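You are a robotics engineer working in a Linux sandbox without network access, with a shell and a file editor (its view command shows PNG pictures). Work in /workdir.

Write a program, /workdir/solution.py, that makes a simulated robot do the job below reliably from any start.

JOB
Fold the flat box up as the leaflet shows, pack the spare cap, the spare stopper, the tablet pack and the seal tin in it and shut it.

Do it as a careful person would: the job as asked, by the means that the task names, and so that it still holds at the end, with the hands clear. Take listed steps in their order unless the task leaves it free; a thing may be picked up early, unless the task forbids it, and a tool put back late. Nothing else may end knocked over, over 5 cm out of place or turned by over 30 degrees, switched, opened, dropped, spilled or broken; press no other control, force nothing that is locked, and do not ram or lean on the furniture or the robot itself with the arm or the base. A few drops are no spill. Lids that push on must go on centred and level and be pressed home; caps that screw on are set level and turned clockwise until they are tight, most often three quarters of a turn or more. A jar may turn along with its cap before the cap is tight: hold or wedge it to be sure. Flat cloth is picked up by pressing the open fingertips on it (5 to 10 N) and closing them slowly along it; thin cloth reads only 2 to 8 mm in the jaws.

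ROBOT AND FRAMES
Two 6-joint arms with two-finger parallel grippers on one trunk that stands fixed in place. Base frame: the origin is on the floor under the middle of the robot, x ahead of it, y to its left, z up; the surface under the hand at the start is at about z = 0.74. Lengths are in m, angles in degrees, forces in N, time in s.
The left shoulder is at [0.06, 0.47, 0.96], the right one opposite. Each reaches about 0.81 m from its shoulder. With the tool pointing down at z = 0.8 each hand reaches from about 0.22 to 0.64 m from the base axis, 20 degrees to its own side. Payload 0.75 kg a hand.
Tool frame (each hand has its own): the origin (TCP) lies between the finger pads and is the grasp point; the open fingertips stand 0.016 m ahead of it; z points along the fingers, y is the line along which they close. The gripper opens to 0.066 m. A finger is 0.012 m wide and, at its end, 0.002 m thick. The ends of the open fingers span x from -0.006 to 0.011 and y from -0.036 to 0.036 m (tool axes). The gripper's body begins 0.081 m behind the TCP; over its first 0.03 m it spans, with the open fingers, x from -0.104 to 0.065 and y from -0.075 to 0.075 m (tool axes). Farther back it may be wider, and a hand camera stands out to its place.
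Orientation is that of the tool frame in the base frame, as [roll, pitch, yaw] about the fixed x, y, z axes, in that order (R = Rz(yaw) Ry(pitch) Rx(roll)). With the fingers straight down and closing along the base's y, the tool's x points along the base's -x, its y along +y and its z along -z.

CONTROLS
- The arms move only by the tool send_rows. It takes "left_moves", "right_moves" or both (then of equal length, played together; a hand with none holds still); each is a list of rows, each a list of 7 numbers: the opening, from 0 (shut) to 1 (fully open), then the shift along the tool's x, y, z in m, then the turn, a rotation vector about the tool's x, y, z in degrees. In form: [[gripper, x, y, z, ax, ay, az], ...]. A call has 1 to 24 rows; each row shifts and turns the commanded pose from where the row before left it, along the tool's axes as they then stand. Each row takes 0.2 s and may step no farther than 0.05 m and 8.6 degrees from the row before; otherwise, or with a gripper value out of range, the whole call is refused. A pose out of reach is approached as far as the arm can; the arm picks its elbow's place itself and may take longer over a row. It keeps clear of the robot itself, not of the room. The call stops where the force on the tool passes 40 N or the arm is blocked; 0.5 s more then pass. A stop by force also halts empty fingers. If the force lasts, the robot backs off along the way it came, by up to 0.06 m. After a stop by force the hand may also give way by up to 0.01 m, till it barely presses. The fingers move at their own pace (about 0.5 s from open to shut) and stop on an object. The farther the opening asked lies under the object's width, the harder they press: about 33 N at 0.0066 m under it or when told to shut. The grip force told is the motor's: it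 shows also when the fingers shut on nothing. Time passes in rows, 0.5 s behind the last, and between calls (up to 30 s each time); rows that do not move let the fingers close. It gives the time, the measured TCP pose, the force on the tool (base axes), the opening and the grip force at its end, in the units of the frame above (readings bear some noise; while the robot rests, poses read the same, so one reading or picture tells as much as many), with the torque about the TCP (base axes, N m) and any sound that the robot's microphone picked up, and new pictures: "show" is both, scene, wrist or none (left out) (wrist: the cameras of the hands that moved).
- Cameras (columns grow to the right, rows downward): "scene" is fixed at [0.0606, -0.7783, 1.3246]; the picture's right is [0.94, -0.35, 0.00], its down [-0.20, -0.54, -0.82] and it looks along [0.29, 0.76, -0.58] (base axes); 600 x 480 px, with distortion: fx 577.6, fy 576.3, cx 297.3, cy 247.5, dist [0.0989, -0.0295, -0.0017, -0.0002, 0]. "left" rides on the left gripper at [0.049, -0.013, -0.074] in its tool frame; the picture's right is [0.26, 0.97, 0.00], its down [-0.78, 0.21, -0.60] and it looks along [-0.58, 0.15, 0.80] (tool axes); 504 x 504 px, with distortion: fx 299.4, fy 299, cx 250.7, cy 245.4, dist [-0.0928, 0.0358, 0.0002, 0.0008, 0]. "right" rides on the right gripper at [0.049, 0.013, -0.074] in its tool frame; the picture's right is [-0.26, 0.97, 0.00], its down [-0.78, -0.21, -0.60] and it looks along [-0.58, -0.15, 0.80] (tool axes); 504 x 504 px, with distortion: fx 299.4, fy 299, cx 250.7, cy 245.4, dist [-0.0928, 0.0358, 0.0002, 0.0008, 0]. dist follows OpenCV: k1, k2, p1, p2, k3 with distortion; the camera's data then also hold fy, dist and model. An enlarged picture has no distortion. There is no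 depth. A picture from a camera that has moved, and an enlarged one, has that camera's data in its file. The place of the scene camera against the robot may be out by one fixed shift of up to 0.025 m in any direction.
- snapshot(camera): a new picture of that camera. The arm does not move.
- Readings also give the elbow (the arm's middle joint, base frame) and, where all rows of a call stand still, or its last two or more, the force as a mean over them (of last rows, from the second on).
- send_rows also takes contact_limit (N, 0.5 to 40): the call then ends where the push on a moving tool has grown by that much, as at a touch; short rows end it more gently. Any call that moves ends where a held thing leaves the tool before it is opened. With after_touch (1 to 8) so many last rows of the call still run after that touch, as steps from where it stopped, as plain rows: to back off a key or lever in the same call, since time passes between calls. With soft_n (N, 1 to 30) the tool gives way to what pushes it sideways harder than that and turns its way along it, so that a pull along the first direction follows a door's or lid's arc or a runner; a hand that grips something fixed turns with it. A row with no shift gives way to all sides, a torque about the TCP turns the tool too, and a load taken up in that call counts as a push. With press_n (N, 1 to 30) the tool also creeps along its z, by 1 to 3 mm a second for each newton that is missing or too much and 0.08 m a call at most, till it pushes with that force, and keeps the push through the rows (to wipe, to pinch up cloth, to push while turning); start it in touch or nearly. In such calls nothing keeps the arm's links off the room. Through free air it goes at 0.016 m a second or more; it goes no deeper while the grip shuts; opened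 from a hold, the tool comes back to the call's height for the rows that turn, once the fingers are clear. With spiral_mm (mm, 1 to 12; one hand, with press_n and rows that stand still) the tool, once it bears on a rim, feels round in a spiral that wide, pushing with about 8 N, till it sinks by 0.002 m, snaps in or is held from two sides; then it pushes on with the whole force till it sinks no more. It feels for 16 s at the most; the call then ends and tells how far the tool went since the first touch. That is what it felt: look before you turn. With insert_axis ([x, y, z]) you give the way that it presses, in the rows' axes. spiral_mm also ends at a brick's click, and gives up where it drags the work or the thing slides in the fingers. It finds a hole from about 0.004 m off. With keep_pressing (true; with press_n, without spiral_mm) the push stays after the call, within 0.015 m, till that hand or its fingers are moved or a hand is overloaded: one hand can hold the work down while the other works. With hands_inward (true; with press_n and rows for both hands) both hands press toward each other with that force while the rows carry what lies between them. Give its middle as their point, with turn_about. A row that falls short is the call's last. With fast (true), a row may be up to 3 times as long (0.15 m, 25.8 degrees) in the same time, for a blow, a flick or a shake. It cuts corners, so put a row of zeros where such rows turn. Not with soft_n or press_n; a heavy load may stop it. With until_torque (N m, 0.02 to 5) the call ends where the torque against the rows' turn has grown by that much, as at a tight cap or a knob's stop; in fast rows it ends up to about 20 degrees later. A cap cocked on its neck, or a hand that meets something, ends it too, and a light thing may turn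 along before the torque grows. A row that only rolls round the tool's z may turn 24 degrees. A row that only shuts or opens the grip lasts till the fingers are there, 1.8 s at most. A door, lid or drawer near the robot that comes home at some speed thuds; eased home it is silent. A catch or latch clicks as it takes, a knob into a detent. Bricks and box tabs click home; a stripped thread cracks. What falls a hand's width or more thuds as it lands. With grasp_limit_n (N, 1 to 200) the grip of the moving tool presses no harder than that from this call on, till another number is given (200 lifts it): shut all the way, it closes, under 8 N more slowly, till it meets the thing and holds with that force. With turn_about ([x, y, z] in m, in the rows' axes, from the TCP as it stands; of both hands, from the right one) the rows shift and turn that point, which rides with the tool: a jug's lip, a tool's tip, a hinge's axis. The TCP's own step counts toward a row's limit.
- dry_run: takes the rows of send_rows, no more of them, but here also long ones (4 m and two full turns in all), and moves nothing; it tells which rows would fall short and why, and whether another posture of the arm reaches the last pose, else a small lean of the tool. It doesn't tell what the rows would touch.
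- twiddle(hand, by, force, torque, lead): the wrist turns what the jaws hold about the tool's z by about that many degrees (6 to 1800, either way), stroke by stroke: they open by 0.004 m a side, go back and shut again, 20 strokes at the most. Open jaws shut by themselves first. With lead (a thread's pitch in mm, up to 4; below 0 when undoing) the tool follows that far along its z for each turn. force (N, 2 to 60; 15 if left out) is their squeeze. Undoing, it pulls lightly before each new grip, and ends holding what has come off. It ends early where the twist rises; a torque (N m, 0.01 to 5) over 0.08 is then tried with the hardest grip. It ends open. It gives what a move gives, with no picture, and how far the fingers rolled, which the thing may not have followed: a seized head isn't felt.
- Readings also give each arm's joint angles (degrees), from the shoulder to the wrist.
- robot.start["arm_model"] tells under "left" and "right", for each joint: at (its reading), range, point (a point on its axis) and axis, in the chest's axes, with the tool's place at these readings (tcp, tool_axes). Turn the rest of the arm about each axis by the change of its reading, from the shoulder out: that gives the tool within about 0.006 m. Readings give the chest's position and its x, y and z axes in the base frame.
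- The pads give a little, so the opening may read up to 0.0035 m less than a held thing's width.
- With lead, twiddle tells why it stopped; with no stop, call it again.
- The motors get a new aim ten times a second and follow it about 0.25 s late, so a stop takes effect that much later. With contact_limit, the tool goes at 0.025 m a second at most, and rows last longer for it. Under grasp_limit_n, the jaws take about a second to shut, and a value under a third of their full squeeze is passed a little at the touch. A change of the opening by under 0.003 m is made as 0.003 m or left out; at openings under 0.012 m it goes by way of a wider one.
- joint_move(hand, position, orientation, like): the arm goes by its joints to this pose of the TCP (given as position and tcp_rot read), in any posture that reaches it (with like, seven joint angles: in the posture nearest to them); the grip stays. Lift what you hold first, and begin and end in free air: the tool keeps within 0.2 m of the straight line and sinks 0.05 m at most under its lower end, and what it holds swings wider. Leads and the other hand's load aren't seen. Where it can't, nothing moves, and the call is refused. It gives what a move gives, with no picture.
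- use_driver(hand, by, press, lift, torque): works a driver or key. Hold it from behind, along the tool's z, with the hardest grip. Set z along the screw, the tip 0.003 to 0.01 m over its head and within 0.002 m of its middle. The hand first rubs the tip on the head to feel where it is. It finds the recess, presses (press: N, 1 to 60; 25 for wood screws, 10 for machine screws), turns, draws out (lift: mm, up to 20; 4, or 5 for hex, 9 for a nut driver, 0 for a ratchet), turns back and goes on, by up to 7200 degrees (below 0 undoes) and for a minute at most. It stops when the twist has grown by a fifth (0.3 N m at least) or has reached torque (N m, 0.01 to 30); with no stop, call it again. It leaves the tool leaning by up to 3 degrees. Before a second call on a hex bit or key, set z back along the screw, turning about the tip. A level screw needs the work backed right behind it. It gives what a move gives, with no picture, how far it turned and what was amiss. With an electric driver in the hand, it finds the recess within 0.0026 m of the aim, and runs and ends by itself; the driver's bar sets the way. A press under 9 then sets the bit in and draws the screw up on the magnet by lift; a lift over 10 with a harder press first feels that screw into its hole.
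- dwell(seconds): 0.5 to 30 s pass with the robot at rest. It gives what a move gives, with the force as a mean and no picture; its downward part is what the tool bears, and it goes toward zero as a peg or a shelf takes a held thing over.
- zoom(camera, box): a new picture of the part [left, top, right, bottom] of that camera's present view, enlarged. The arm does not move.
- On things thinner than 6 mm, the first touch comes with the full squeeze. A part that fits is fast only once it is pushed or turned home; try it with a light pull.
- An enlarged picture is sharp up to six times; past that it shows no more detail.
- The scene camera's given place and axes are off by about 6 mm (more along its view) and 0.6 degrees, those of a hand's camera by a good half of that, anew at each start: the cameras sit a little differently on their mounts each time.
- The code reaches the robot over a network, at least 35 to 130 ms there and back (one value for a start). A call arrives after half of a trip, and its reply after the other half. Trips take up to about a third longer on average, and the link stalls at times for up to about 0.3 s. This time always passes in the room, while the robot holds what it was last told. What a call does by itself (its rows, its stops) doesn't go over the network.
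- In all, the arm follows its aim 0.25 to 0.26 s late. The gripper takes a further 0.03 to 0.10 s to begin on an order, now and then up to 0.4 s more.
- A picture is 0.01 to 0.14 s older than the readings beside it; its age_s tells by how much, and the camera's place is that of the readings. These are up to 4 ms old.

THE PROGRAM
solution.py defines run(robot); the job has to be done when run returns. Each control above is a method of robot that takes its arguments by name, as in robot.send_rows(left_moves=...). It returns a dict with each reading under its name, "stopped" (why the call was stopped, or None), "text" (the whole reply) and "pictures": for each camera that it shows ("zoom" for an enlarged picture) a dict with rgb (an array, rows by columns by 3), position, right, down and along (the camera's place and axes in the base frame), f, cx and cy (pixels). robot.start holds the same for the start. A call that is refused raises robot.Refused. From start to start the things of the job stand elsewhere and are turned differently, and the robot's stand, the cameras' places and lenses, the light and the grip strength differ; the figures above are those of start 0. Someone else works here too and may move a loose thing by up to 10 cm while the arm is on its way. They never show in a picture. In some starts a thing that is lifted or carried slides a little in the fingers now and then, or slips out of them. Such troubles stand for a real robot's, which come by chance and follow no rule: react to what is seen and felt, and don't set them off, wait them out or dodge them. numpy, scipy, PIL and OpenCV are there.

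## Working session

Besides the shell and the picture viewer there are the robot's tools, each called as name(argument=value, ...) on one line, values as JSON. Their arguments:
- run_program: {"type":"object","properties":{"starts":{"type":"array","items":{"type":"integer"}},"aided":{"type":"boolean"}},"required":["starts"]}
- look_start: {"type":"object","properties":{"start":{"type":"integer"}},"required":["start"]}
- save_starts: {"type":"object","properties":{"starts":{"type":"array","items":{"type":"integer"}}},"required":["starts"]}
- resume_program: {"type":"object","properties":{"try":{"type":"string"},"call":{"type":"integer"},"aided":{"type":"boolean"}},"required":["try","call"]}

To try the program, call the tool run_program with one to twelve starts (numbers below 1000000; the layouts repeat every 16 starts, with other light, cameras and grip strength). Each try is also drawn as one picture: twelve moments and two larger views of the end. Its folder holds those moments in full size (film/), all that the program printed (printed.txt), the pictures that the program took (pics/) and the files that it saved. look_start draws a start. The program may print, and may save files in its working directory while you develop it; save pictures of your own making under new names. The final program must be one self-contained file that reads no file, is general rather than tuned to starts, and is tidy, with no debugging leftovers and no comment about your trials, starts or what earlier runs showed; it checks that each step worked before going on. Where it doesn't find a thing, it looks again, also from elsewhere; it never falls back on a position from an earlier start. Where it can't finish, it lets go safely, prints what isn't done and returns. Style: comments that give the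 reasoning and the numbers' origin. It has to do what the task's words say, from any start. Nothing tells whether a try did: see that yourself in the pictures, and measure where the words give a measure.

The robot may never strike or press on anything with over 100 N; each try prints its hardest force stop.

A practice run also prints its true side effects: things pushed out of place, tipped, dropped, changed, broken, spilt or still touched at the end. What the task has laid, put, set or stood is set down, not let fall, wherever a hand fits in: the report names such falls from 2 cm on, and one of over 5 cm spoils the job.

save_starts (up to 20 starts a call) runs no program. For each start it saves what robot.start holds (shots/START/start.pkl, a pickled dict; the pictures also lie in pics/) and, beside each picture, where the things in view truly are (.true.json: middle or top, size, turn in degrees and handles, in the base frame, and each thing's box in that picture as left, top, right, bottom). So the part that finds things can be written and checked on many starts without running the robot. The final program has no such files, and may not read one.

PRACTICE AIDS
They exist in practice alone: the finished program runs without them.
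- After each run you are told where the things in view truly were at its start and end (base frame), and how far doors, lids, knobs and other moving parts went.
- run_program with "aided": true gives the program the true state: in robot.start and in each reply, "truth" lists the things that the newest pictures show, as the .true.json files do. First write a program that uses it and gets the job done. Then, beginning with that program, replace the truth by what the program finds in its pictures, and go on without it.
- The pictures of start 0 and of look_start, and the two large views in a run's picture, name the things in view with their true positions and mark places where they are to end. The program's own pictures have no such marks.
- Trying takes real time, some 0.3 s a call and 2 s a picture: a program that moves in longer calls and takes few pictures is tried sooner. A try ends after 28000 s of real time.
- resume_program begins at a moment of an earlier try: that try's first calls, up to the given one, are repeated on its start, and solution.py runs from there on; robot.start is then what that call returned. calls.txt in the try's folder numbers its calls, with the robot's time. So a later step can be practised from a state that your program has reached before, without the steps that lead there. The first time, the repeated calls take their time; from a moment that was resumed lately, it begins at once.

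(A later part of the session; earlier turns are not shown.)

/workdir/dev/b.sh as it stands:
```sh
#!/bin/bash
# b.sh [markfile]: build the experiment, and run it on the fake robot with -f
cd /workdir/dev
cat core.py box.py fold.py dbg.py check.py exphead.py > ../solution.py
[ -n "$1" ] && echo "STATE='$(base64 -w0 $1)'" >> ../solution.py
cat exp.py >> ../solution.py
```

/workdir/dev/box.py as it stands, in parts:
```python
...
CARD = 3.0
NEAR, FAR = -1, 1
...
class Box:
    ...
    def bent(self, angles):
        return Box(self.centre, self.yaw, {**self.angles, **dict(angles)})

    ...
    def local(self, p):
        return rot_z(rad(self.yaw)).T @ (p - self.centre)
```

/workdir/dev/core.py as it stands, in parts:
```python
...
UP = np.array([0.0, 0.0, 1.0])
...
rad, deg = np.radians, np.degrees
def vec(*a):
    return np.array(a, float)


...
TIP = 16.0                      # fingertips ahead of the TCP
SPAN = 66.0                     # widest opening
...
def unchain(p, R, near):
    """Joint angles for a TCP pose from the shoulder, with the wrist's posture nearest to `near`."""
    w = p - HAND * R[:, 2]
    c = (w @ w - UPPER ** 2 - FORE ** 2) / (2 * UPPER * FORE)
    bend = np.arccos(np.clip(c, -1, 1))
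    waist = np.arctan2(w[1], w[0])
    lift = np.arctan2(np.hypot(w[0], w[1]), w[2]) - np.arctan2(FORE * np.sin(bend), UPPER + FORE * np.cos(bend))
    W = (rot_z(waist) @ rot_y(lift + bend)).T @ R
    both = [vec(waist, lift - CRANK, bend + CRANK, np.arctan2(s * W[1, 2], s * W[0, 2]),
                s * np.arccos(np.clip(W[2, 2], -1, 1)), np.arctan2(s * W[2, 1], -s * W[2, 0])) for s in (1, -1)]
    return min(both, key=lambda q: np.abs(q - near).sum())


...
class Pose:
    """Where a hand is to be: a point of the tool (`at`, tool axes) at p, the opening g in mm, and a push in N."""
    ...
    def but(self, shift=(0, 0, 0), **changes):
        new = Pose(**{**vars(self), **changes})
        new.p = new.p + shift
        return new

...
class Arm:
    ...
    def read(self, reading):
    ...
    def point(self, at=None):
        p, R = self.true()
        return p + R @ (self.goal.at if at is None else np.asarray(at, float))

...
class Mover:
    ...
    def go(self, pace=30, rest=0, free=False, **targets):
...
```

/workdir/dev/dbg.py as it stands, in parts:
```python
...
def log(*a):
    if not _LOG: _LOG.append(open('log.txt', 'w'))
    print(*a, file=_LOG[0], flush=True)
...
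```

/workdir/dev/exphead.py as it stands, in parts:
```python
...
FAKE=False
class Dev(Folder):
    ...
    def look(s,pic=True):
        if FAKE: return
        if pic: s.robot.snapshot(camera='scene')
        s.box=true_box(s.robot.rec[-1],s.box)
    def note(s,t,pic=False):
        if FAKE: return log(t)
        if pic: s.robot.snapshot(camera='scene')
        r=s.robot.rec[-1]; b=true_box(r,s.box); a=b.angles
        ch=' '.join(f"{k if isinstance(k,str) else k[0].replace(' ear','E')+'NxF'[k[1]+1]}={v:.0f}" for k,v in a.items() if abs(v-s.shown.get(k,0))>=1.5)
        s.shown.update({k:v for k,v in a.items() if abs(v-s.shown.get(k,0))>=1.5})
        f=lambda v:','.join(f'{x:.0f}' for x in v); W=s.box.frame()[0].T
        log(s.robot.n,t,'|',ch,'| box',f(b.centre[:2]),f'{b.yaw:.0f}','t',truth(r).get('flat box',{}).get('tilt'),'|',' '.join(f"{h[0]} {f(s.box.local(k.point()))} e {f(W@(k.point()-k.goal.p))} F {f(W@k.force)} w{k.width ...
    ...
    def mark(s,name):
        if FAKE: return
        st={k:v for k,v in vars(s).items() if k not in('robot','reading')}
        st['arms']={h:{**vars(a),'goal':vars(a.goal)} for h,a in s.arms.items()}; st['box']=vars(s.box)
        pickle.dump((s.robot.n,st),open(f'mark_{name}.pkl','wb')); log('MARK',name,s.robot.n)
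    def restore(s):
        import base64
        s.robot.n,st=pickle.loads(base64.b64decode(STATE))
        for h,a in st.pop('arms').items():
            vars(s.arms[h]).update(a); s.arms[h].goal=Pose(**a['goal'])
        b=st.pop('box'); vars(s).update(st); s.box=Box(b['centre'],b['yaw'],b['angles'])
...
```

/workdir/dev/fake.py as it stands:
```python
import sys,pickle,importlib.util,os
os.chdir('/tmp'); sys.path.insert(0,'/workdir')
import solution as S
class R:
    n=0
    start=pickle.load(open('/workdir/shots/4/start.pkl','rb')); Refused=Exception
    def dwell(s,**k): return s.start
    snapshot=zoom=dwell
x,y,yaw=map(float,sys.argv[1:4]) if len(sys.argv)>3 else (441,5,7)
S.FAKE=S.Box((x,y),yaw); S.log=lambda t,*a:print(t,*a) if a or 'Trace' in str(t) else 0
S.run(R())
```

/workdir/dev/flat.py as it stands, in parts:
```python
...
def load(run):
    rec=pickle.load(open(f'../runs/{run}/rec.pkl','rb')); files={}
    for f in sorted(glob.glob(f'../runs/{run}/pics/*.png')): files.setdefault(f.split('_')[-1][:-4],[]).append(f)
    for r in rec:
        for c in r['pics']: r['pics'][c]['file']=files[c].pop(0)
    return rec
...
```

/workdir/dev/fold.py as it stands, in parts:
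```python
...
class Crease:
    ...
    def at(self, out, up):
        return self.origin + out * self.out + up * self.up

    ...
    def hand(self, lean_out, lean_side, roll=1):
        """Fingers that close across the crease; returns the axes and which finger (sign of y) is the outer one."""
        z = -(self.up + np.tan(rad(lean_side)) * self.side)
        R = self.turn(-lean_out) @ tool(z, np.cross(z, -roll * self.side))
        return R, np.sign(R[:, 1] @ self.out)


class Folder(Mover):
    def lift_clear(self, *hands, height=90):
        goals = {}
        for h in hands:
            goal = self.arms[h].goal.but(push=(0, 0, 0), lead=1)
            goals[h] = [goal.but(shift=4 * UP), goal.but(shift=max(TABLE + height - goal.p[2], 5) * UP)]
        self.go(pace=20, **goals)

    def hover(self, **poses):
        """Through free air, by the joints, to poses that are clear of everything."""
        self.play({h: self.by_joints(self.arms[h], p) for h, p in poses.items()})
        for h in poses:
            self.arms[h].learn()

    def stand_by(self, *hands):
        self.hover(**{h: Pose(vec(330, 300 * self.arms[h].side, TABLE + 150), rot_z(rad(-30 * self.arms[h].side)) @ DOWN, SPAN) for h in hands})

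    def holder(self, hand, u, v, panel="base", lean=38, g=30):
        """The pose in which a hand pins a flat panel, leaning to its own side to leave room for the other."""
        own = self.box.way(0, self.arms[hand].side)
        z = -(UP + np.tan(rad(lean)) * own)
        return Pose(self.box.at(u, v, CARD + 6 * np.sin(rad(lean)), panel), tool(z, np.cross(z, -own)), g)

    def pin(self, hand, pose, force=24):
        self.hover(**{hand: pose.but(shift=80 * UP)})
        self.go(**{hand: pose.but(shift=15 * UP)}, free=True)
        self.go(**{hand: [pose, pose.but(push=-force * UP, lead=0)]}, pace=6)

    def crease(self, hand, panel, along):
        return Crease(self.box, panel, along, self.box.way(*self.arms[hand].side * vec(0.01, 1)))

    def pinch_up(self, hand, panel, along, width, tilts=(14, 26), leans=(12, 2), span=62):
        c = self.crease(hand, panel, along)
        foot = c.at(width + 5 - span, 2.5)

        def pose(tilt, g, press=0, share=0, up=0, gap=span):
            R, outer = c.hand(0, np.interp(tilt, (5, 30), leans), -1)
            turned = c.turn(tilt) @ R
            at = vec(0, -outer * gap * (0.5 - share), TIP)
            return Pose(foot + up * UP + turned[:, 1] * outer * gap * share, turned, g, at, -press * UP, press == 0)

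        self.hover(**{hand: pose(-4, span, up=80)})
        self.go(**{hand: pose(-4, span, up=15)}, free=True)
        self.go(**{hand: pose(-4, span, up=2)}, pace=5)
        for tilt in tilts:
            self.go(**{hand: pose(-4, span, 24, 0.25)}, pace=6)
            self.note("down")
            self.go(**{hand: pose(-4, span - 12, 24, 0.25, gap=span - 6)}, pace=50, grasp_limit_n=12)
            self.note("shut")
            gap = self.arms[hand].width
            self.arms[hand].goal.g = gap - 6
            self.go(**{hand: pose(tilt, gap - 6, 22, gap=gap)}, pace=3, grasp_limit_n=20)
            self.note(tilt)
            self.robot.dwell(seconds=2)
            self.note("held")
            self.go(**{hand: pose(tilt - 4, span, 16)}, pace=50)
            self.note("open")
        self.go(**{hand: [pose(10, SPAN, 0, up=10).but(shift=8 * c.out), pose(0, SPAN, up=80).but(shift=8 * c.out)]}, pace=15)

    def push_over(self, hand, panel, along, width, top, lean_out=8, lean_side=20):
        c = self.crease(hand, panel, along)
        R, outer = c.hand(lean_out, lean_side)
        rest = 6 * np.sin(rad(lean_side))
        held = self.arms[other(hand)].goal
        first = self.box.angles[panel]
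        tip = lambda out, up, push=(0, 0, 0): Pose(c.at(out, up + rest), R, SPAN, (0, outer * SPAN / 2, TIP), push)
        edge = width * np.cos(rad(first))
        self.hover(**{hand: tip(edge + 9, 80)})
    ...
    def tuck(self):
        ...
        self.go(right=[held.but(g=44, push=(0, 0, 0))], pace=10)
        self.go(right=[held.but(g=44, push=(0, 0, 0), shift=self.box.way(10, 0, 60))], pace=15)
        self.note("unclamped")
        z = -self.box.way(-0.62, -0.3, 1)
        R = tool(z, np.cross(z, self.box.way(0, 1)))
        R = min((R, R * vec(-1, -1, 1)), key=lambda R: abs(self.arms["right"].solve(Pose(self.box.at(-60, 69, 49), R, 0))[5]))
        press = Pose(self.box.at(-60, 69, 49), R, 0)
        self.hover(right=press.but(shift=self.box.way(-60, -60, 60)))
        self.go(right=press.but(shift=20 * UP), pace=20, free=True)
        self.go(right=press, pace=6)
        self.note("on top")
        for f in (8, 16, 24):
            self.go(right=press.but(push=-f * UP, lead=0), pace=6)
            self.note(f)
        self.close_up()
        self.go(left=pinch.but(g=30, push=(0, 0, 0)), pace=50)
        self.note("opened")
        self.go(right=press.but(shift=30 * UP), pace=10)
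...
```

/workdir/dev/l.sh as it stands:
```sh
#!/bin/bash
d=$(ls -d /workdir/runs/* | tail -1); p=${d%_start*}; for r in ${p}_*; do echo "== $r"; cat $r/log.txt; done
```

```bash
cd /workdir/dev; python - <<'E'
s=open('core.py').read()
s=s.replace("return min(both, key=lambda q: np.abs(q - near).sum())","return min(both, key=lambda q: np.abs(q - near)[3:5].sum())")
open('core.py','w').write(s)
s=open('fold.py').read()
s=s.replace('''        self.go(right=press.but(shift=20 * UP), pace=20, free=True)
''','''        self.go(right=press.but(shift=20 * UP), pace=20, free=True); log(deg(self.arms["right"].aim),R)
''')
open('fold.py','w').write(s)
E
./b.sh; python fake.py 403 45 4 | grep -v "r ('side', -1):0(finger)$"; ./b.sh ../runs/029_start4/mark_hooked.pkl
```

```text
   CLEAR clamp_side 523 r ('side', -1):11(finger)
   CLEAR roll_front 548 r ('side', -1):0(finger) l table:10(finger)
[ 72.3  50.9  63.  -35.4  44.6  -9.5] [[ 0.2 -0.8  0.5]
 [-1.  -0.1  0.3]
 [-0.2 -0.5 -0.8]]
   CLEAR lift_clear 354 hands:15(cam-rail)
```

resume_program(try="runs/029_start4", call=131, aided=true)

```text
start 4: the program ran to its end; ended at 353 s after 21 calls; force stops 0; side effects: none; picture: runs/031_start4/film.png
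truly, at the start (base frame, m): flat box middle [0.441, 0.005, 0.741], turned -173.0 degrees; spare cap middle [0.39, 0.353, 0.752], turned 129.0 degrees; flat box inside top [0.442, 0.003, 0.743], turned -173.0 degrees; spare stopper middle [0.501, 0.221, 0.753], turned 144.0 degrees; tablet pack middle [0.339, -0.312, 0.75], turned -94.0 degrees; seal tin middle [0.435, -0.375, 0.749], turned -31.0 degrees; flat box wall top middle [0.426, 0.125, 0.741], turned to -0.0 degrees (shut 90.0, open 0.0); flat box inner wall middle [0.423, 0.149, 0.741], turned to 0.0 degrees (shut 90.0, open 0.0); flat box front wall middle [0.429, 0.1, 0.741], turned to -0.0 degrees (shut 90.0, open 0.0); flat box right front ear middle [0.317, 0.088, 0.741], turned to -0.0 degrees (shut 90.0, open 0.0); flat box right back ear middle [0.341, -0.103, 0.741], turned to 0.0 degrees (shut 90.0, open 0.0); flat box left front ear middle [0.541, 0.116, 0.741], turned to -0.0 degrees (shut 90.0, open 0.0); flat box right side middle [0.329, -0.009, 0.741], turned to 0.0 degrees (shut 90.0, open 0.0); flat box right lid wing middle [0.363, -0.195, 0.741], turned to 0.0 degrees (shut 90.0, open 0.0); flat box back wall middle [0.453, -0.09, 0.741], turned to -0.0 degrees (shut 90.0, open 0.0); flat box left side middle [0.554, 0.019, 0.741], turned to 0.0 degrees (shut 90.0, open 0.0)
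truly, at the end (base frame, m): flat box middle [0.405, 0.041, 0.742], turned -174.0 degrees; flat box inside top [0.405, 0.039, 0.743], turned -174.0 degrees; spare stopper middle [0.481, 0.42, 0.753], turned 143.0 degrees; tablet pack middle [0.329, -0.44, 0.75], turned -94.0 degrees; seal tin middle [0.435, -0.375, 0.749], turned -31.0 degrees; flat box lid flap middle [0.434, -0.23, 0.742], turned to 0.0 degrees (shut 90.0, open 0.0); flat box right lid wing middle [0.323, -0.158, 0.742], turned to 0.1 degrees (shut 90.0, open 0.0); flat box wall top middle [0.398, 0.112, 0.785], turned to 83.3 degrees (shut 90.0, open 0.0); flat box front wall middle [0.397, 0.115, 0.763], turned to 89.3 degrees (shut 90.0, open 0.0); flat box lid middle [0.425, -0.144, 0.742], turned to -0.0 degrees (shut 90.0, open 0.0); flat box inner wall middle [0.398, 0.108, 0.764], turned to 95.7 degrees (shut 90.0, open 0.0); flat box left front ear middle [0.462, 0.119, 0.764], turned to 89.5 degrees (shut 90.0, open 0.0); flat box right back ear middle [0.346, -0.037, 0.763], turned to 87.3 degrees (shut 90.0, open 0.0); flat box left lid wing middle [0.528, -0.136, 0.742], turned to 0.1 degrees (shut 90.0, open 0.0); flat box right side middle [0.314, 0.031, 0.763], turned to 88.9 degrees (shut 90.0, open 0.0); flat box back wall middle [0.415, -0.054, 0.742], turned to 0.0 degrees (shut 90.0, open 0.0)
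truly, parts that move: flat box wall top turns from 90 (shut) to 0 (open) degrees: -0 at the start, -0 to 83.3 on the way, 83.3 at the end; flat box inner wall turns from 90 (shut) to 0 (open) degrees: 0 at the start, 0 to 110.1 on the way, 95.7 at the end; flat box front wall turns from 90 (shut) to 0 (open) degrees: -0 at the start, -0 to 90.6 on the way, 89.3 at the end; flat box right front ear turns from 90 (shut) to 0 (open) degrees: -0 at the start, -0 to -0 on the way, -0 at the end; flat box right back ear turns from 90 (shut) to 0 (open) degrees: 0 at the start, 0 to 87.4 on the way, 87.3 at the end; flat box left front ear turns from 90 (shut) to 0 (open) degrees: -0 at the start, -0 to 93.5 on the way, 89.5 at the end; flat box right side turns from 90 (shut) to 0 (open) degrees: 0 at the start, 0 to 92 on the way, 88.9 at the end; flat box right lid wing turns from 90 (shut) to 0 (open) degrees: 0 at the start, 0 to 0.1 on the way, 0.1 at the end
```

```bash
cd /workdir/dev; ./l.sh
```

```text
== /workdir/runs/031_start4
132 start | frontEF=84 | box 404,41 5 t 0 | l 39,44,28 e 1,5,-1 F -7,7,6 w46 r -90,-13,3 e -6,-1,-2 F -3,-1,20 w2
133 ((89, 92, 45), 37, 4, 8) | front=87 top=79 inner=64 | box 404,42 5 t 0 | l 39,49,23 e 1,5,1 F -7,5,6 w39 r -90,-13,3 e -6,-1,-2 F -7,-4,20 w2
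134 ((90, 92, 60), 30, 4, 8) | inner=68 | box 404,43 6 t 0 | l 39,51,21 e 1,1,5 F 3,-4,8 w30 r -89,-13,3 e -5,-1,-2 F -6,-4,19 w2
135 pinched | front=89 top=81 inner=84 sideF=88 | box 404,43 6 t 0 | l 39,70,17 e 1,-1,0 F 7,-8,3 w16 r -89,-13,3 e -5,-1,-2 F -3,-3,20 w2
137 unclamped | top=70 inner=110 sideN=88 | box 407,43 6 t 0 | l 41,72,18 e 3,2,1 F 3,-2,-1 w9 r -78,-14,53 e -4,-2,-12 F 0,0,-6 w44
[ 72.   49.5  65.7 -35.7  42.8  -9.9] [[ 0.2 -0.8  0.5]
 [-1.  -0.1  0.3]
 [-0.2 -0.5 -0.8]]
141 on top |  | box 406,42 6 t 0 | l 40,72,17 e 2,1,0 F 1,-0,0 w8 r -60,71,50 e 0,2,1 F 0,1,3 w0
142 8 |  | box 406,42 6 t 0 | l 40,72,17 e 2,1,0 F 0,1,-0 w8 r -61,69,48 e -1,0,-1 F -1,-5,5 w0
143 16 |  | box 406,42 6 t 0 | l 40,72,17 e 2,1,0 F -0,1,-1 w8 r -61,69,48 e -1,0,-1 F 2,4,14 w0
144 24 | front=90 | box 406,42 6 t 0 | l 40,72,17 e 2,1,0 F 1,-1,-0 w8 r -61,69,48 e -1,-0,-1 F 4,7,21 w0
   SOUND 147 heard click, click
147 opened | top=83 inner=96 frontEF=90 | box 406,42 6 t 0 | l 39,71,18 e 1,1,1 F 2,-4,-2 w31 r -61,68,46 e -1,-1,-3 F 0,-0,21 w0
148 released |  | box 405,41 6 t 0 | l 40,70,18 e 2,-0,1 F 5,-6,-2 w31 r -61,70,75 e -1,1,-4 F -0,1,-6 w0
152 end |  | box 405,41 6 t 0 | l -47,265,151 e 4,0,1 F 6,-6,-0 w66 r -99,-330,151 e 5,3,1 F 7,4,-2 w66
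MARK latched 152
```

```bash
cd /workdir/dev
sed -i 's/; log(deg(self.arms\["right"\].aim),R)//' fold.py
cat > exp.py <<'E'
def main(robot):
    m=Dev(robot)
    if not FAKE: m.restore()
    else: m.box=m.box.bent({**{(k,s):88 for k in('side','front ear','back ear') for s in(NEAR,FAR)},'front':90,'top':90,'inner':90}); m.stand_by('left','right')
    m.look(); m.note('start')
    for s in (NEAR,FAR):
        m.pinch_up('right',('wing',s),-198,34.3); m.look(False); m.note('pinched')
        m.pin('left',m.holder('left',-s*25,-135,lean=32))
        m.push_over('right',('wing',s),-198,34.3,170,lean_side=15); m.look(False); m.note('over')
        m.lift_clear('left'); m.stand_by('left')
    m.stand_by('left','right'); m.note('end',True); m.mark('wings')
E
./b.sh; python fake.py 405 41 6; ./b.sh ../runs/031_start4/mark_latched.pkl
```

```text
(no output)
```

resume_program(try="runs/031_start4", call=152, aided=true)

```text
start 4: the program ran to its end; ended at 369 s after 11 calls; force stops 1, the hardest at 45 N; side effects: sp box lid is still touched; picture: runs/032_start4/film.png
truly, at the start (base frame, m): flat box middle [0.441, 0.005, 0.741], turned -173.0 degrees; spare cap middle [0.39, 0.353, 0.752], turned 129.0 degrees; flat box inside top [0.442, 0.003, 0.743], turned -173.0 degrees; spare stopper middle [0.501, 0.221, 0.753], turned 144.0 degrees; tablet pack middle [0.339, -0.312, 0.75], turned -94.0 degrees; seal tin middle [0.435, -0.375, 0.749], turned -31.0 degrees; flat box wall top middle [0.426, 0.125, 0.741], turned to -0.0 degrees (shut 90.0, open 0.0); flat box inner wall middle [0.423, 0.149, 0.741], turned to 0.0 degrees (shut 90.0, open 0.0); flat box front wall middle [0.429, 0.1, 0.741], turned to -0.0 degrees (shut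 90.0, open 0.0); flat box right front ear middle [0.317, 0.088, 0.741], turned to -0.0 degrees (shut 90.0, open 0.0); flat box right back ear middle [0.341, -0.103, 0.741], turned to 0.0 degrees (shut 90.0, open 0.0); flat box left front ear middle [0.541, 0.116, 0.741], turned to -0.0 degrees (shut 90.0, open 0.0); flat box right side middle [0.329, -0.009, 0.741], turned to 0.0 degrees (shut 90.0, open 0.0); flat box right lid wing middle [0.363, -0.195, 0.741], turned to 0.0 degrees (shut 90.0, open 0.0); flat box back wall middle [0.453, -0.09, 0.741], turned to -0.0 degrees (shut 90.0, open 0.0); flat box left side middle [0.554, 0.019, 0.741], turned to 0.0 degrees (shut 90.0, open 0.0)
truly, at the end (base frame, m): flat box middle [0.404, 0.043, 0.742], turned -174.0 degrees; spare cap middle [0.39, 0.353, 0.752], turned 129.0 degrees; flat box inside top [0.405, 0.041, 0.743], turned -174.0 degrees; spare stopper middle [0.481, 0.42, 0.753], turned 143.0 degrees; seal tin middle [0.435, -0.375, 0.749], turned -31.0 degrees; flat box right lid wing middle [0.321, -0.155, 0.742], turned to 1.1 degrees (shut 90.0, open 0.0); flat box lid middle [0.423, -0.142, 0.741], turned to 0.0 degrees (shut 90.0, open 0.0); flat box lid flap middle [0.432, -0.228, 0.742], turned to 0.1 degrees (shut 90.0, open 0.0); flat box right back ear middle [0.344, -0.035, 0.763], turned to 87.3 degrees (shut 90.0, open 0.0); flat box back wall middle [0.414, -0.052, 0.742], turned to -0.0 degrees (shut 90.0, open 0.0); flat box right side middle [0.313, 0.034, 0.763], turned to 88.9 degrees (shut 90.0, open 0.0); flat box left lid wing middle [0.526, -0.135, 0.742], turned to 0.1 degrees (shut 90.0, open 0.0); flat box left back ear middle [0.479, -0.024, 0.763], turned to 82.1 degrees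 (shut 90.0, open 0.0); flat box wall top middle [0.397, 0.114, 0.785], turned to 83.3 degrees (shut 90.0, open 0.0); flat box front wall middle [0.397, 0.117, 0.763], turned to 89.3 degrees (shut 90.0, open 0.0); flat box inner wall middle [0.398, 0.11, 0.764], turned to 95.7 degrees (shut 90.0, open 0.0)
truly, parts that move: flat box wall top turns from 90 (shut) to 0 (open) degrees: -0 at the start, -0 to 83.3 on the way, 83.3 at the end; flat box inner wall turns from 90 (shut) to 0 (open) degrees: 0 at the start, 0 to 110.1 on the way, 95.7 at the end; flat box front wall turns from 90 (shut) to 0 (open) degrees: -0 at the start, -0 to 90.6 on the way, 89.3 at the end; flat box right front ear turns from 90 (shut) to 0 (open) degrees: -0 at the start, -0 to -0 on the way, -0 at the end; flat box right back ear turns from 90 (shut) to 0 (open) degrees: 0 at the start, 0 to 87.4 on the way, 87.3 at the end; flat box left front ear turns from 90 (shut) to 0 (open) degrees: -0 at the start, -0 to 93.5 on the way, 89.5 at the end; flat box right side turns from 90 (shut) to 0 (open) degrees: 0 at the start, 0 to 92 on the way, 88.9 at the end; flat box right lid wing turns from 90 (shut) to 0 (open) degrees: 0 at the start, 0 to 1.1 on the way, 1.1 at the end
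```

```bash
cd /workdir/dev; ./l.sh
```

```text
== /workdir/runs/032_start4
153 start | frontEF=84 | box 405,41 6 t 0 | l -44,266,151 e 4,0,1 F 6,-6,-0 w66 r -106,-328,151 e 5,3,1 F 7,4,-2 w66
157 down |  | box 405,41 6 t 0 | l -45,267,151 e 2,1,1 F 4,-4,-0 w66 r -81,-200,4 e -1,-2,1 F -1,-1,26 w63
158 shut |  | box 404,41 6 t 0 | l -45,267,151 e 2,2,1 F 4,-4,-2 w66 r -87,-200,3 e -9,-2,0 F -7,-4,33 w53
159 14 |  | box 403,41 6 t 0 | l -45,267,151 e 2,2,1 F 4,-3,-2 w66 r -72,-200,3 e -8,-2,-1 F -10,-5,22 w45
160 held |  | box 403,41 6 t 0 | l -45,267,151 e 2,2,1 F 4,-3,-2 w66 r -72,-200,3 e -8,-2,-1 F -10,-5,22 w45
161 open |  | box 406,43 6 t 0 | l -45,267,151 e 2,2,1 F 4,-3,-2 w66 r -70,-198,3 e -6,0,-1 F -3,-1,22 w60
162 down |  | box 407,43 6 t 0 | l -45,267,151 e 2,2,1 F 3,-2,-1 w66 r -85,-198,3 e -6,-0,0 F 1,-2,34 w63
   STOP 163 stopped in row 1 (right hand): the force on the tool passed its limit at 45 N (the readings are from after the
```

```bash
cd /workdir/dev
python - <<'E'
s=open('fold.py').read()
i=s.index('    def pinch_up('); j=s.index('    def push_over(')
s=s[:i]+'''    def pinch_up(self, hand, panel, along, width, peak=50, lean=10, press=20, squeeze=14, err=0):
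        c = self.crease(hand, panel, along)
        arm = self.arms[hand]
        R, outer = c.hand(0, lean, -1)
        corner = 6 * np.sin(rad(lean))

        def on_outer(out, tilt, g, up=0, push=(0, 0, 0), lead=1):
            return Pose(c.at(out, up + corner - CARD / 2), c.turn(tilt + err) @ R, g, (0, outer * g / 2, TIP), push, lead)

        self.hover(**{hand: on_outer(width + 6, -9, SPAN, 80)})
        self.go(**{hand: on_outer(width + 6, -9, SPAN, 12)}, pace=20, free=True)
        self.go(**{hand: [on_outer(width + 6, -9, SPAN), on_outer(width + 6, -9, SPAN, push=-3 * UP)]}, pace=4)
        self.note("down")
        for shove in (2, 3.5, 5, 6.5):
            self.go(**{hand: on_outer(width - 4, -9, SPAN, push=-3 * UP - shove * c.out)}, pace=4)
            edge = (arm.point() - c.origin) @ c.out
            self.note(("slid", round(edge - width, 1)))
            if edge < width - 2:
                break
        sweep = [on_outer(edge, -8, SPAN, push=-press * UP, lead=0)]
        sweep += [on_outer(edge, t, g, push=-press * UP, lead=0) for t, g in ((-7, 66), (-6, 66), (-5, 63), (-4, 63), (-3, 60))]
        inside = 59 - width

        def on_inner(a, g):
            reach = vec(inside + width * np.cos(rad(a)), width * np.sin(rad(a)) - 2.5)
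            turn = c.turn(deg(np.arctan2(reach[1], reach[0])) + err)
            return Pose(c.at(edge - 59, corner + CARD / 2), turn @ R, g, (0, -outer * np.hypot(*reach) / 2, TIP), -press * UP, 0)

        sweep += [on_inner(a, g) for a, g in ((1, 57), (2.5, 54), (4, 51), (6, 48), (9, 42))]
        sweep += [on_inner(a, 35) for a in np.linspace(9, peak, 6)[1:]]
        self.go(**{hand: sweep}, pace=50, grasp_limit_n=squeeze)
        self.note("peak")
        self.go(**{hand: on_inner(peak - 10, SPAN).but(push=-10 * UP)}, pace=50)
        self.note("open")
        self.go(**{hand: [on_inner(30, SPAN).but(push=(0, 0, 0), lead=1, shift=5 * UP + 5 * c.out), on_inner(10, SPAN).but(push=(0, 0, 0), lead=1, shift=70 * UP + 5 * c.out)]}, pace=15)

'''+s[j:]
open('fold.py','w').write(s)
E
cat > exp.py <<'E'
def main(robot):
    m=Dev(robot)
    if not FAKE: m.restore()
    else: m.box=m.box.bent({**{(k,s):88 for k in('side','front ear','back ear') for s in(NEAR,FAR)},'front':90,'top':90,'inner':90}); m.stand_by('left','right')
    m.look(); m.note('start')
    for s in (NEAR,FAR):
        m.pinch_up('right',('wing',s),-198,34.3); m.look(False); m.note('pinched')
    m.pinch_up('right','flap',0,34.1); m.look(False); m.note('pinched')
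    m.stand_by('left','right'); m.note('end',True); m.mark('wings')
E
./b.sh; python fake.py 405 41 6; ./b.sh ../runs/031_start4/mark_latched.pkl
```

```text
(no output)
```

resume_program(try="runs/031_start4", call=152, aided=true)

```text
start 4: the program ran to its end; ended at 375 s after 12 calls; force stops 0; side effects: none; picture: runs/033_start4/film.png
truly, at the start (base frame, m): flat box middle [0.441, 0.005, 0.741], turned -173.0 degrees; spare cap middle [0.39, 0.353, 0.752], turned 129.0 degrees; flat box inside top [0.442, 0.003, 0.743], turned -173.0 degrees; spare stopper middle [0.501, 0.221, 0.753], turned 144.0 degrees; tablet pack middle [0.339, -0.312, 0.75], turned -94.0 degrees; seal tin middle [0.435, -0.375, 0.749], turned -31.0 degrees; flat box wall top middle [0.426, 0.125, 0.741], turned to -0.0 degrees (shut 90.0, open 0.0); flat box inner wall middle [0.423, 0.149, 0.741], turned to 0.0 degrees (shut 90.0, open 0.0); flat box front wall middle [0.429, 0.1, 0.741], turned to -0.0 degrees (shut 90.0, open 0.0); flat box right front ear middle [0.317, 0.088, 0.741], turned to -0.0 degrees (shut 90.0, open 0.0); flat box right back ear middle [0.341, -0.103, 0.741], turned to 0.0 degrees (shut 90.0, open 0.0); flat box left front ear middle [0.541, 0.116, 0.741], turned to -0.0 degrees (shut 90.0, open 0.0); flat box right side middle [0.329, -0.009, 0.741], turned to 0.0 degrees (shut 90.0, open 0.0); flat box right lid wing middle [0.363, -0.195, 0.741], turned to 0.0 degrees (shut 90.0, open 0.0); flat box back wall middle [0.453, -0.09, 0.741], turned to -0.0 degrees (shut 90.0, open 0.0); flat box left side middle [0.554, 0.019, 0.741], turned to 0.0 degrees (shut 90.0, open 0.0)
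truly, at the end (base frame, m): flat box middle [0.411, 0.046, 0.742], turned -172.0 degrees; spare cap middle [0.39, 0.353, 0.752], turned 129.0 degrees; flat box inside top [0.411, 0.044, 0.743], turned -172.0 degrees; spare stopper middle [0.481, 0.42, 0.753], turned 143.0 degrees; seal tin middle [0.435, -0.375, 0.749], turned -31.0 degrees; flat box left lid wing middle [0.54, -0.127, 0.742], turned to 0.1 degrees (shut 90.0, open 0.0); flat box lid middle [0.437, -0.139, 0.741], turned to 0.0 degrees (shut 90.0, open 0.0); flat box lid flap middle [0.45, -0.224, 0.742], turned to 0.1 degrees (shut 90.0, open 0.0); flat box left back ear middle [0.488, -0.018, 0.763], turned to 82.1 degrees (shut 90.0, open 0.0); flat box back wall middle [0.424, -0.049, 0.742], turned to -0.0 degrees (shut 90.0, open 0.0); flat box left side middle [0.502, 0.059, 0.763], turned to 88.9 degrees (shut 90.0, open 0.0); flat box right lid wing middle [0.336, -0.156, 0.742], turned to 0.9 degrees (shut 90.0, open 0.0); flat box right back ear middle [0.354, -0.035, 0.763], turned to 87.3 degrees (shut 90.0, open 0.0); flat box wall top middle [0.401, 0.116, 0.785], turned to 83.3 degrees (shut 90.0, open 0.0); box leaflet middle [0.779, -0.178, 0.873], turned -103.0 degrees; flat box front wall middle [0.4, 0.119, 0.763], turned to 89.3 degrees (shut 90.0, open 0.0)
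truly, parts that move: flat box wall top turns from 90 (shut) to 0 (open) degrees: -0 at the start, -0 to 83.3 on the way, 83.3 at the end; flat box inner wall turns from 90 (shut) to 0 (open) degrees: 0 at the start, 0 to 95.7 on the way, 95.7 at the end; flat box front wall turns from 90 (shut) to 0 (open) degrees: -0 at the start, -0 to 89.3 on the way, 89.3 at the end; flat box right front ear turns from 90 (shut) to 0 (open) degrees: -0 at the start, -0 to -0 on the way, -0 at the end; flat box right back ear turns from 90 (shut) to 0 (open) degrees: 0 at the start, 0 to 87.3 on the way, 87.3 at the end; flat box left front ear turns from 90 (shut) to 0 (open) degrees: -0 at the start, -0 to -0 on the way, -0 at the end; flat box right side turns from 90 (shut) to 0 (open) degrees: 0 at the start, 0 to 88.9 on the way, 88.9 at the end; flat box right lid wing turns from 90 (shut) to 0 (open) degrees: 0 at the start, 0 to 0.9 on the way, 0.9 at the end
```

```bash
cd /workdir/dev; ./l.sh
```

```text
== /workdir/runs/033_start4
153 start | frontEF=84 | box 405,41 6 t 0 | l -44,266,151 e 4,0,1 F 6,-6,-0 w66 r -106,-328,151 e 5,3,1 F 7,4,-2 w66
156 down |  | box 405,41 6 t 0 | l -45,267,151 e 2,1,1 F 4,-5,-1 w66 r -129,-197,2 e -2,1,1 F -2,-2,11 w66
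157 ('slid', np.float64(7.2)) |  | box 405,41 6 t 0 | l -45,267,151 e 2,1,1 F 4,-4,-0 w66 r -128,-197,1 e -11,1,0 F -19,-11,21 w66
158 ('slid', np.float64(3.4)) |  | box 405,41 6 t 0 | l -45,267,151 e 2,2,1 F 5,-4,-1 w66 r -125,-196,2 e -7,2,1 F -16,-8,18 w66
159 ('slid', np.float64(-2.7)) |  | box 406,41 6 t 0 | l -45,267,151 e 2,2,1 F 5,-3,-2 w66 r -118,-196,2 e -1,2,1 F -6,-3,3 w66
160 peak |  | box 404,40 8 t 0 | l -45,267,151 e 2,2,1 F 3,-2,-2 w66 r -59,-202,0 e 0,-4,-4 F -5,-4,13 w34
161 open |  | box 411,46 8 t 0 | l -45,267,151 e 2,2,1 F 3,-3,-1 w66 r -62,-197,6 e -2,1,2 F 1,1,14 w64
162 pinched |  | box 411,46 8 t 0 | l -43,265,151 e 2,2,1 F 3,-2,-1 w66 r -78,-198,75 e -0,2,1 F 8,5,-4 w66
^^^
  File "solution.py", line 752, in main
    m.pinch_up('right',('wing',s),-198,34.3); m.look(False); m.note('pinched')
    ~~~~~~~~~~^^^^^^^^^^^^^^^^^^^^^^^^^^^^^^
  File "solution.py", line 390, in pinch_up
    self.go(**{hand: [on_outer(width + 6, -9, SPAN), on_outer(width + 6, -9, SPAN, push=-3 * UP)]}, pace=4)
    ~~~~~~~^^^^^^^^^^^^^^^^^^^^^^^^^^^^^^^^^^^^^^^^^^^^^^^^^^^^^^^^^^^^^^^^^^^^^^^^^^^^^^^^^^^^^^^^^^^^^^^^
  File "solution.py", line 263, in go
    paths = {h: self.straight(self.arms[h], t if isinstance(t, list) else [t], pace) for h, t in targets.items()}
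                ~~~~~~~~~~~~~^^^^^^^^^^^^^^^^^^^^^^^^^^^^^^^^^^^^^^^^^^^^^^^^^^^^^^^
  File "solution.py", line 216, in straight
    raise Trouble(f"the {arm.name} arm does not reach {step.p.round()} {deg(q).round()}")
<run_path>.Trouble: the right arm does not reach [ 565. -132.  745.] [ 31.  66.  37.  11.  82. -72.]
```

```bash
cd /workdir/dev; ls ../runs | tail -3; python - <<'E'
import pickle,numpy as np
for r in pickle.load(open('../runs/033_start4/rec.pkl','rb')):
    if 'right_position' in r:
        T={t['name']:t for t in r.get('truth',[])}
        print(r['n'],r['call'],r['clock'],r['right_position'],r['right_tcp_rot'],r['right_contact_force'],r['right_width'],r['right_finger_force'],len(r['kw'].get('right_moves',[])),T.get('flat box right lid wing',{}).get('now'))
E
```

```text
031_start4
032_start4
033_start4
0 start 352.7 [0.3329, -0.2996, 0.9066] [-178.6, 0.7, -145.6] [6.2, 5.1, -3.2] 0.0658 0.1 0 0.1
154 send_rows 356.6 [0.3273, -0.1733, 0.8378] [-170.0, 7.7, -78.2] [-5.3, -5.7, 2.6] 0.0658 0.0 16 0.1
155 send_rows 358.1 [0.3283, -0.1717, 0.7733] [-169.3, 7.9, -77.6] [1.3, 1.7, 3.4] 0.0658 0.0 4 0.1
156 send_rows 359.5 [0.3261, -0.171, 0.7613] [-169.8, 8.3, -77.4] [-1.8, -2.4, 10.8] 0.066 0.3 4 0.1
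157 send_rows 360.7 [0.3268, -0.1703, 0.7607] [-170.6, 7.6, -76.8] [-18.2, -13.0, 20.7] 0.066 0.6 3 0.1
158 send_rows 361.6 [0.3304, -0.169, 0.7609] [-170.5, 7.8, -77.1] [-14.9, -9.5, 18.0] 0.066 0.7 1 0.1
159 send_rows 362.4 [0.3363, -0.1689, 0.7613] [-169.9, 8.0, -77.5] [-5.9, -3.4, 2.7] 0.066 0.3 1 0.1
160 send_rows 367.1 [0.3494, -0.175, 0.7639] [154.4, 8.1, -84.6] [-4.5, -4.0, 13.1] 0.034 0.1 20 0.9
161 send_rows 368.3 [0.3436, -0.1705, 0.7684] [159.1, 8.3, -84.0] [1.3, 1.2, 13.5] 0.0637 0.0 3 0.9
162 send_rows 370.5 [0.3316, -0.1704, 0.8311] [178.0, 8.9, -80.2] [7.7, 5.9, -3.5] 0.0655 0.1 8 0.9
163 send_rows 373.6 [0.5329, -0.1393, 0.8441] [172.6, 8.8, -79.8] [-16.8, -10.3, -1.2] 0.0655 0.1 12 0.9
164 send_rows 375.0 [0.5343, -0.1399, 0.7757] [172.0, 8.4, -79.9] [2.6, 2.1, 3.1] 0.0655 0.0 4 0.9
```

View /workdir/runs/033_start4/film.png

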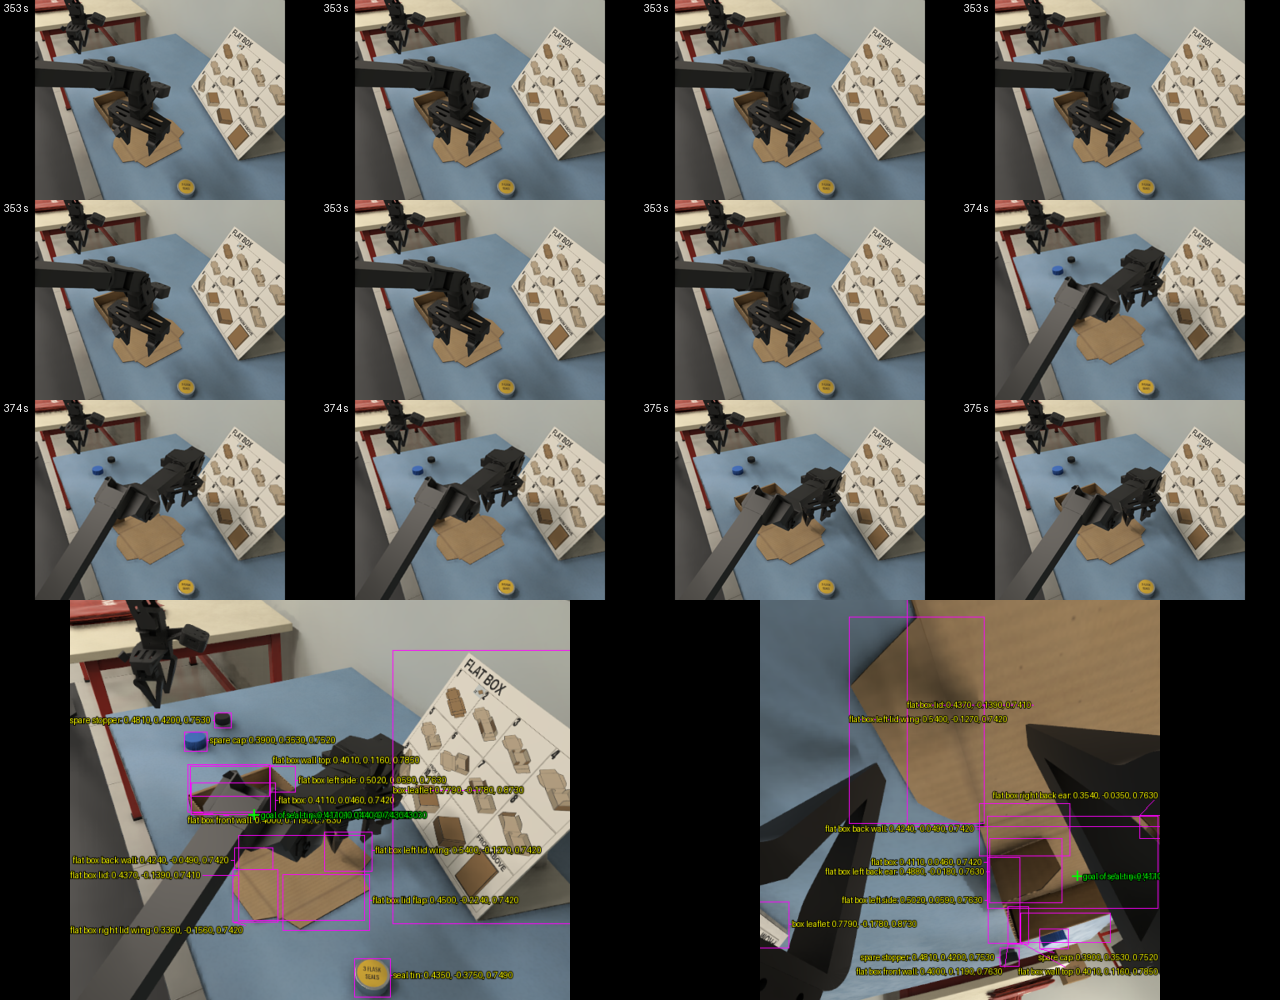

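```bash
cd /workdir/dev; python - <<'E'
s=open('fold.py').read()
s=s.replace('''        sweep += [on_inner(a, 35) for a in np.linspace(9, peak, 6)[1:]]
        self.go(**{hand: sweep}, pace=50, grasp_limit_n=squeeze)
''','''        sweep += [on_inner(a, 35) for a in np.linspace(9, peak, 6)[1:]]
        for part in (sweep[:3], sweep[3:6], sweep[6:8], sweep[8:10], sweep[10:11], sweep[11:13], sweep[13:]):
            self.go(**{hand: part}, pace=50, grasp_limit_n=squeeze)
            tips = [arm.point((0, s * outer * arm.width / 2, TIP)) for s in (1, -1)]
            self.note(("g", round(part[-1].g), [self.box.local(t).round(1).tolist() for t in tips], self.reading[hand + "_finger_force"]))
''')
open('fold.py','w').write(s)
E
cat > exp.py <<'E'
def main(robot):
    m=Dev(robot); m.restore()
    m.look(); m.note('start')
    m.pinch_up('right',('wing',NEAR),-198,34.3); m.look(False); m.note('pinched')
E
./b.sh ../runs/031_start4/mark_latched.pkl
```

```text
(no output)
```

resume_program(try="runs/031_start4", call=152, aided=true)

```text
start 4: the program ran to its end; ended at 375 s after 16 calls; force stops 0; side effects: none; picture: runs/034_start4/film.png
truly, at the start (base frame, m): flat box middle [0.441, 0.005, 0.741], turned -173.0 degrees; spare cap middle [0.39, 0.353, 0.752], turned 129.0 degrees; flat box inside top [0.442, 0.003, 0.743], turned -173.0 degrees; spare stopper middle [0.501, 0.221, 0.753], turned 144.0 degrees; tablet pack middle [0.339, -0.312, 0.75], turned -94.0 degrees; seal tin middle [0.435, -0.375, 0.749], turned -31.0 degrees; flat box wall top middle [0.426, 0.125, 0.741], turned to -0.0 degrees (shut 90.0, open 0.0); flat box inner wall middle [0.423, 0.149, 0.741], turned to 0.0 degrees (shut 90.0, open 0.0); flat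 box front wall middle [0.429, 0.1, 0.741], turned to -0.0 degrees (shut 90.0, open 0.0); flat box right front ear middle [0.317, 0.088, 0.741], turned to -0.0 degrees (shut 90.0, open 0.0); flat box right back ear middle [0.341, -0.103, 0.741], turned to 0.0 degrees (shut 90.0, open 0.0); flat box left front ear middle [0.541, 0.116, 0.741], turned to -0.0 degrees (shut 90.0, open 0.0); flat box right side middle [0.329, -0.009, 0.741], turned to 0.0 degrees (shut 90.0, open 0.0); flat box right lid wing middle [0.363, -0.195, 0.741], turned to 0.0 degrees (shut 90.0, open 0.0); flat box back wall middle [0.453, -0.09, 0.741], turned to -0.0 degrees (shut 90.0, open 0.0); flat box left side middle [0.554, 0.019, 0.741], turned to 0.0 degrees (shut 90.0, open 0.0)
truly, at the end (base frame, m): flat box middle [0.408, 0.045, 0.742], turned -172.0 degrees; spare cap middle [0.39, 0.353, 0.752], turned 129.0 degrees; flat box inside top [0.408, 0.043, 0.743], turned -172.0 degrees; spare stopper middle [0.481, 0.42, 0.753], turned 143.0 degrees; seal tin middle [0.435, -0.375, 0.749], turned -31.0 degrees; flat box right lid wing middle [0.333, -0.157, 0.742], turned to 0.2 degrees (shut 90.0, open 0.0); flat box lid middle [0.434, -0.139, 0.741], turned to 0.0 degrees (shut 90.0, open 0.0); flat box right back ear middle [0.351, -0.036, 0.763], turned to 87.3 degrees (shut 90.0, open 0.0); flat box lid flap middle [0.447, -0.225, 0.742], turned to 0.1 degrees (shut 90.0, open 0.0); flat box back wall middle [0.422, -0.05, 0.742], turned to -0.0 degrees (shut 90.0, open 0.0); flat box right side middle [0.317, 0.032, 0.763], turned to 88.9 degrees (shut 90.0, open 0.0); flat box left back ear middle [0.486, -0.019, 0.763], turned to 82.1 degrees (shut 90.0, open 0.0);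 flat box left lid wing middle [0.537, -0.128, 0.742], turned to 0.1 degrees (shut 90.0, open 0.0); flat box wall top middle [0.398, 0.115, 0.785], turned to 83.3 degrees (shut 90.0, open 0.0); flat box front wall middle [0.397, 0.118, 0.763], turned to 89.3 degrees (shut 90.0, open 0.0); flat box inner wall middle [0.398, 0.111, 0.764], turned to 95.7 degrees (shut 90.0, open 0.0)
truly, parts that move: flat box wall top turns from 90 (shut) to 0 (open) degrees: -0 at the start, -0 to 83.3 on the way, 83.3 at the end; flat box inner wall turns from 90 (shut) to 0 (open) degrees: 0 at the start, 0 to 95.7 on the way, 95.7 at the end; flat box front wall turns from 90 (shut) to 0 (open) degrees: -0 at the start, -0 to 89.3 on the way, 89.3 at the end; flat box right front ear turns from 90 (shut) to 0 (open) degrees: -0 at the start, -0 to -0 on the way, -0 at the end; flat box right back ear turns from 90 (shut) to 0 (open) degrees: 0 at the start, 0 to 87.3 on the way, 87.3 at the end; flat box left front ear turns from 90 (shut) to 0 (open) degrees: -0 at the start, -0 to -0 on the way, -0 at the end; flat box right side turns from 90 (shut) to 0 (open) degrees: 0 at the start, 0 to 88.9 on the way, 88.9 at the end; flat box right lid wing turns from 90 (shut) to 0 (open) degrees: 0 at the start, 0 to 0.2 on the way, 0.2 at the end
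```

```bash
cd /workdir/dev; ./l.sh | sed 's/| l [^r]*r /| r /'
```

```text
== /workdir/runs/034_start4
153 start | frontEF=84 | box 405,41 6 t 0 | r -106,-328,151 e 5,3,1 F 7,4,-2 w66
156 down |  | box 405,41 6 t 0 | r -129,-197,2 e -2,1,1 F -2,-2,11 w66
157 ('slid', np.float64(7.2)) |  | box 405,41 6 t 0 | r -128,-197,1 e -11,1,0 F -19,-11,21 w66
158 ('slid', np.float64(3.4)) |  | box 405,41 6 t 0 | r -125,-196,2 e -7,2,1 F -16,-8,18 w66
159 ('slid', np.float64(-2.7)) |  | box 406,41 6 t 0 | r -118,-196,2 e -1,2,1 F -6,-3,3 w66
160 ('g', 66, [[-111.6, -200.0, 1.5], [-47.6, -201.0, 9.0]], 0.1) |  | box 408,41 8 t 0 | r -112,-200,1 e 6,-2,0 F 3,-0,10 w64
161 ('g', 60, [[-111.7, -200.1, 1.4], [-52.9, -200.4, 5.3]], 0.1) |  | box 408,41 8 t 0 | r -112,-200,1 e 6,-2,0 F 2,-0,11 w59
162 ('g', 54, [[-115.1, -201.4, 2.8], [-60.4, -201.4, 3.5]], 3.2) |  | box 406,40 8 t 0 | r -58,-201,4 e 1,-3,-1 F 1,-2,15 w55
163 ('g', 48, [[-111.5, -201.6, 4.5], [-62.5, -201.5, 3.7]], 2.3) |  | box 404,40 8 t 0 | r -58,-201,4 e 2,-3,-0 F 1,-2,14 w49
164 ('g', 42, [[-108.1, -201.7, 5.6], [-65.4, -201.8, 3.6]], 2.7) |  | box 403,39 8 t 0 | r -57,-202,3 e 2,-4,-1 F 1,-2,15 w43
165 ('g', 35, [[-102.6, -201.8, 11.2], [-68.1, -202.0, 4.0]], 0.8) |  | box 401,38 7 t 0 | r -57,-202,2 e 2,-4,-2 F -1,-2,12 w35
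166 ('g', 35, [[-98.3, -201.6, 19.5], [-67.7, -202.0, 4.1]], 0.1) |  | box 401,38 7 t 0 | r -60,-202,0 e -0,-4,-4 F -5,-3,12 w34
166 peak |  | box 401,38 7 t 0 | r -60,-202,0 e -0,-4,-4 F -5,-3,12 w34
167 open |  | box 408,45 8 t 0 | r -61,-197,6 e -2,1,2 F 1,0,15 w64
168 pinched |  | box 408,45 8 t 0 | r -75,-198,77 e 0,1,2 F 8,5,-3 w66
```

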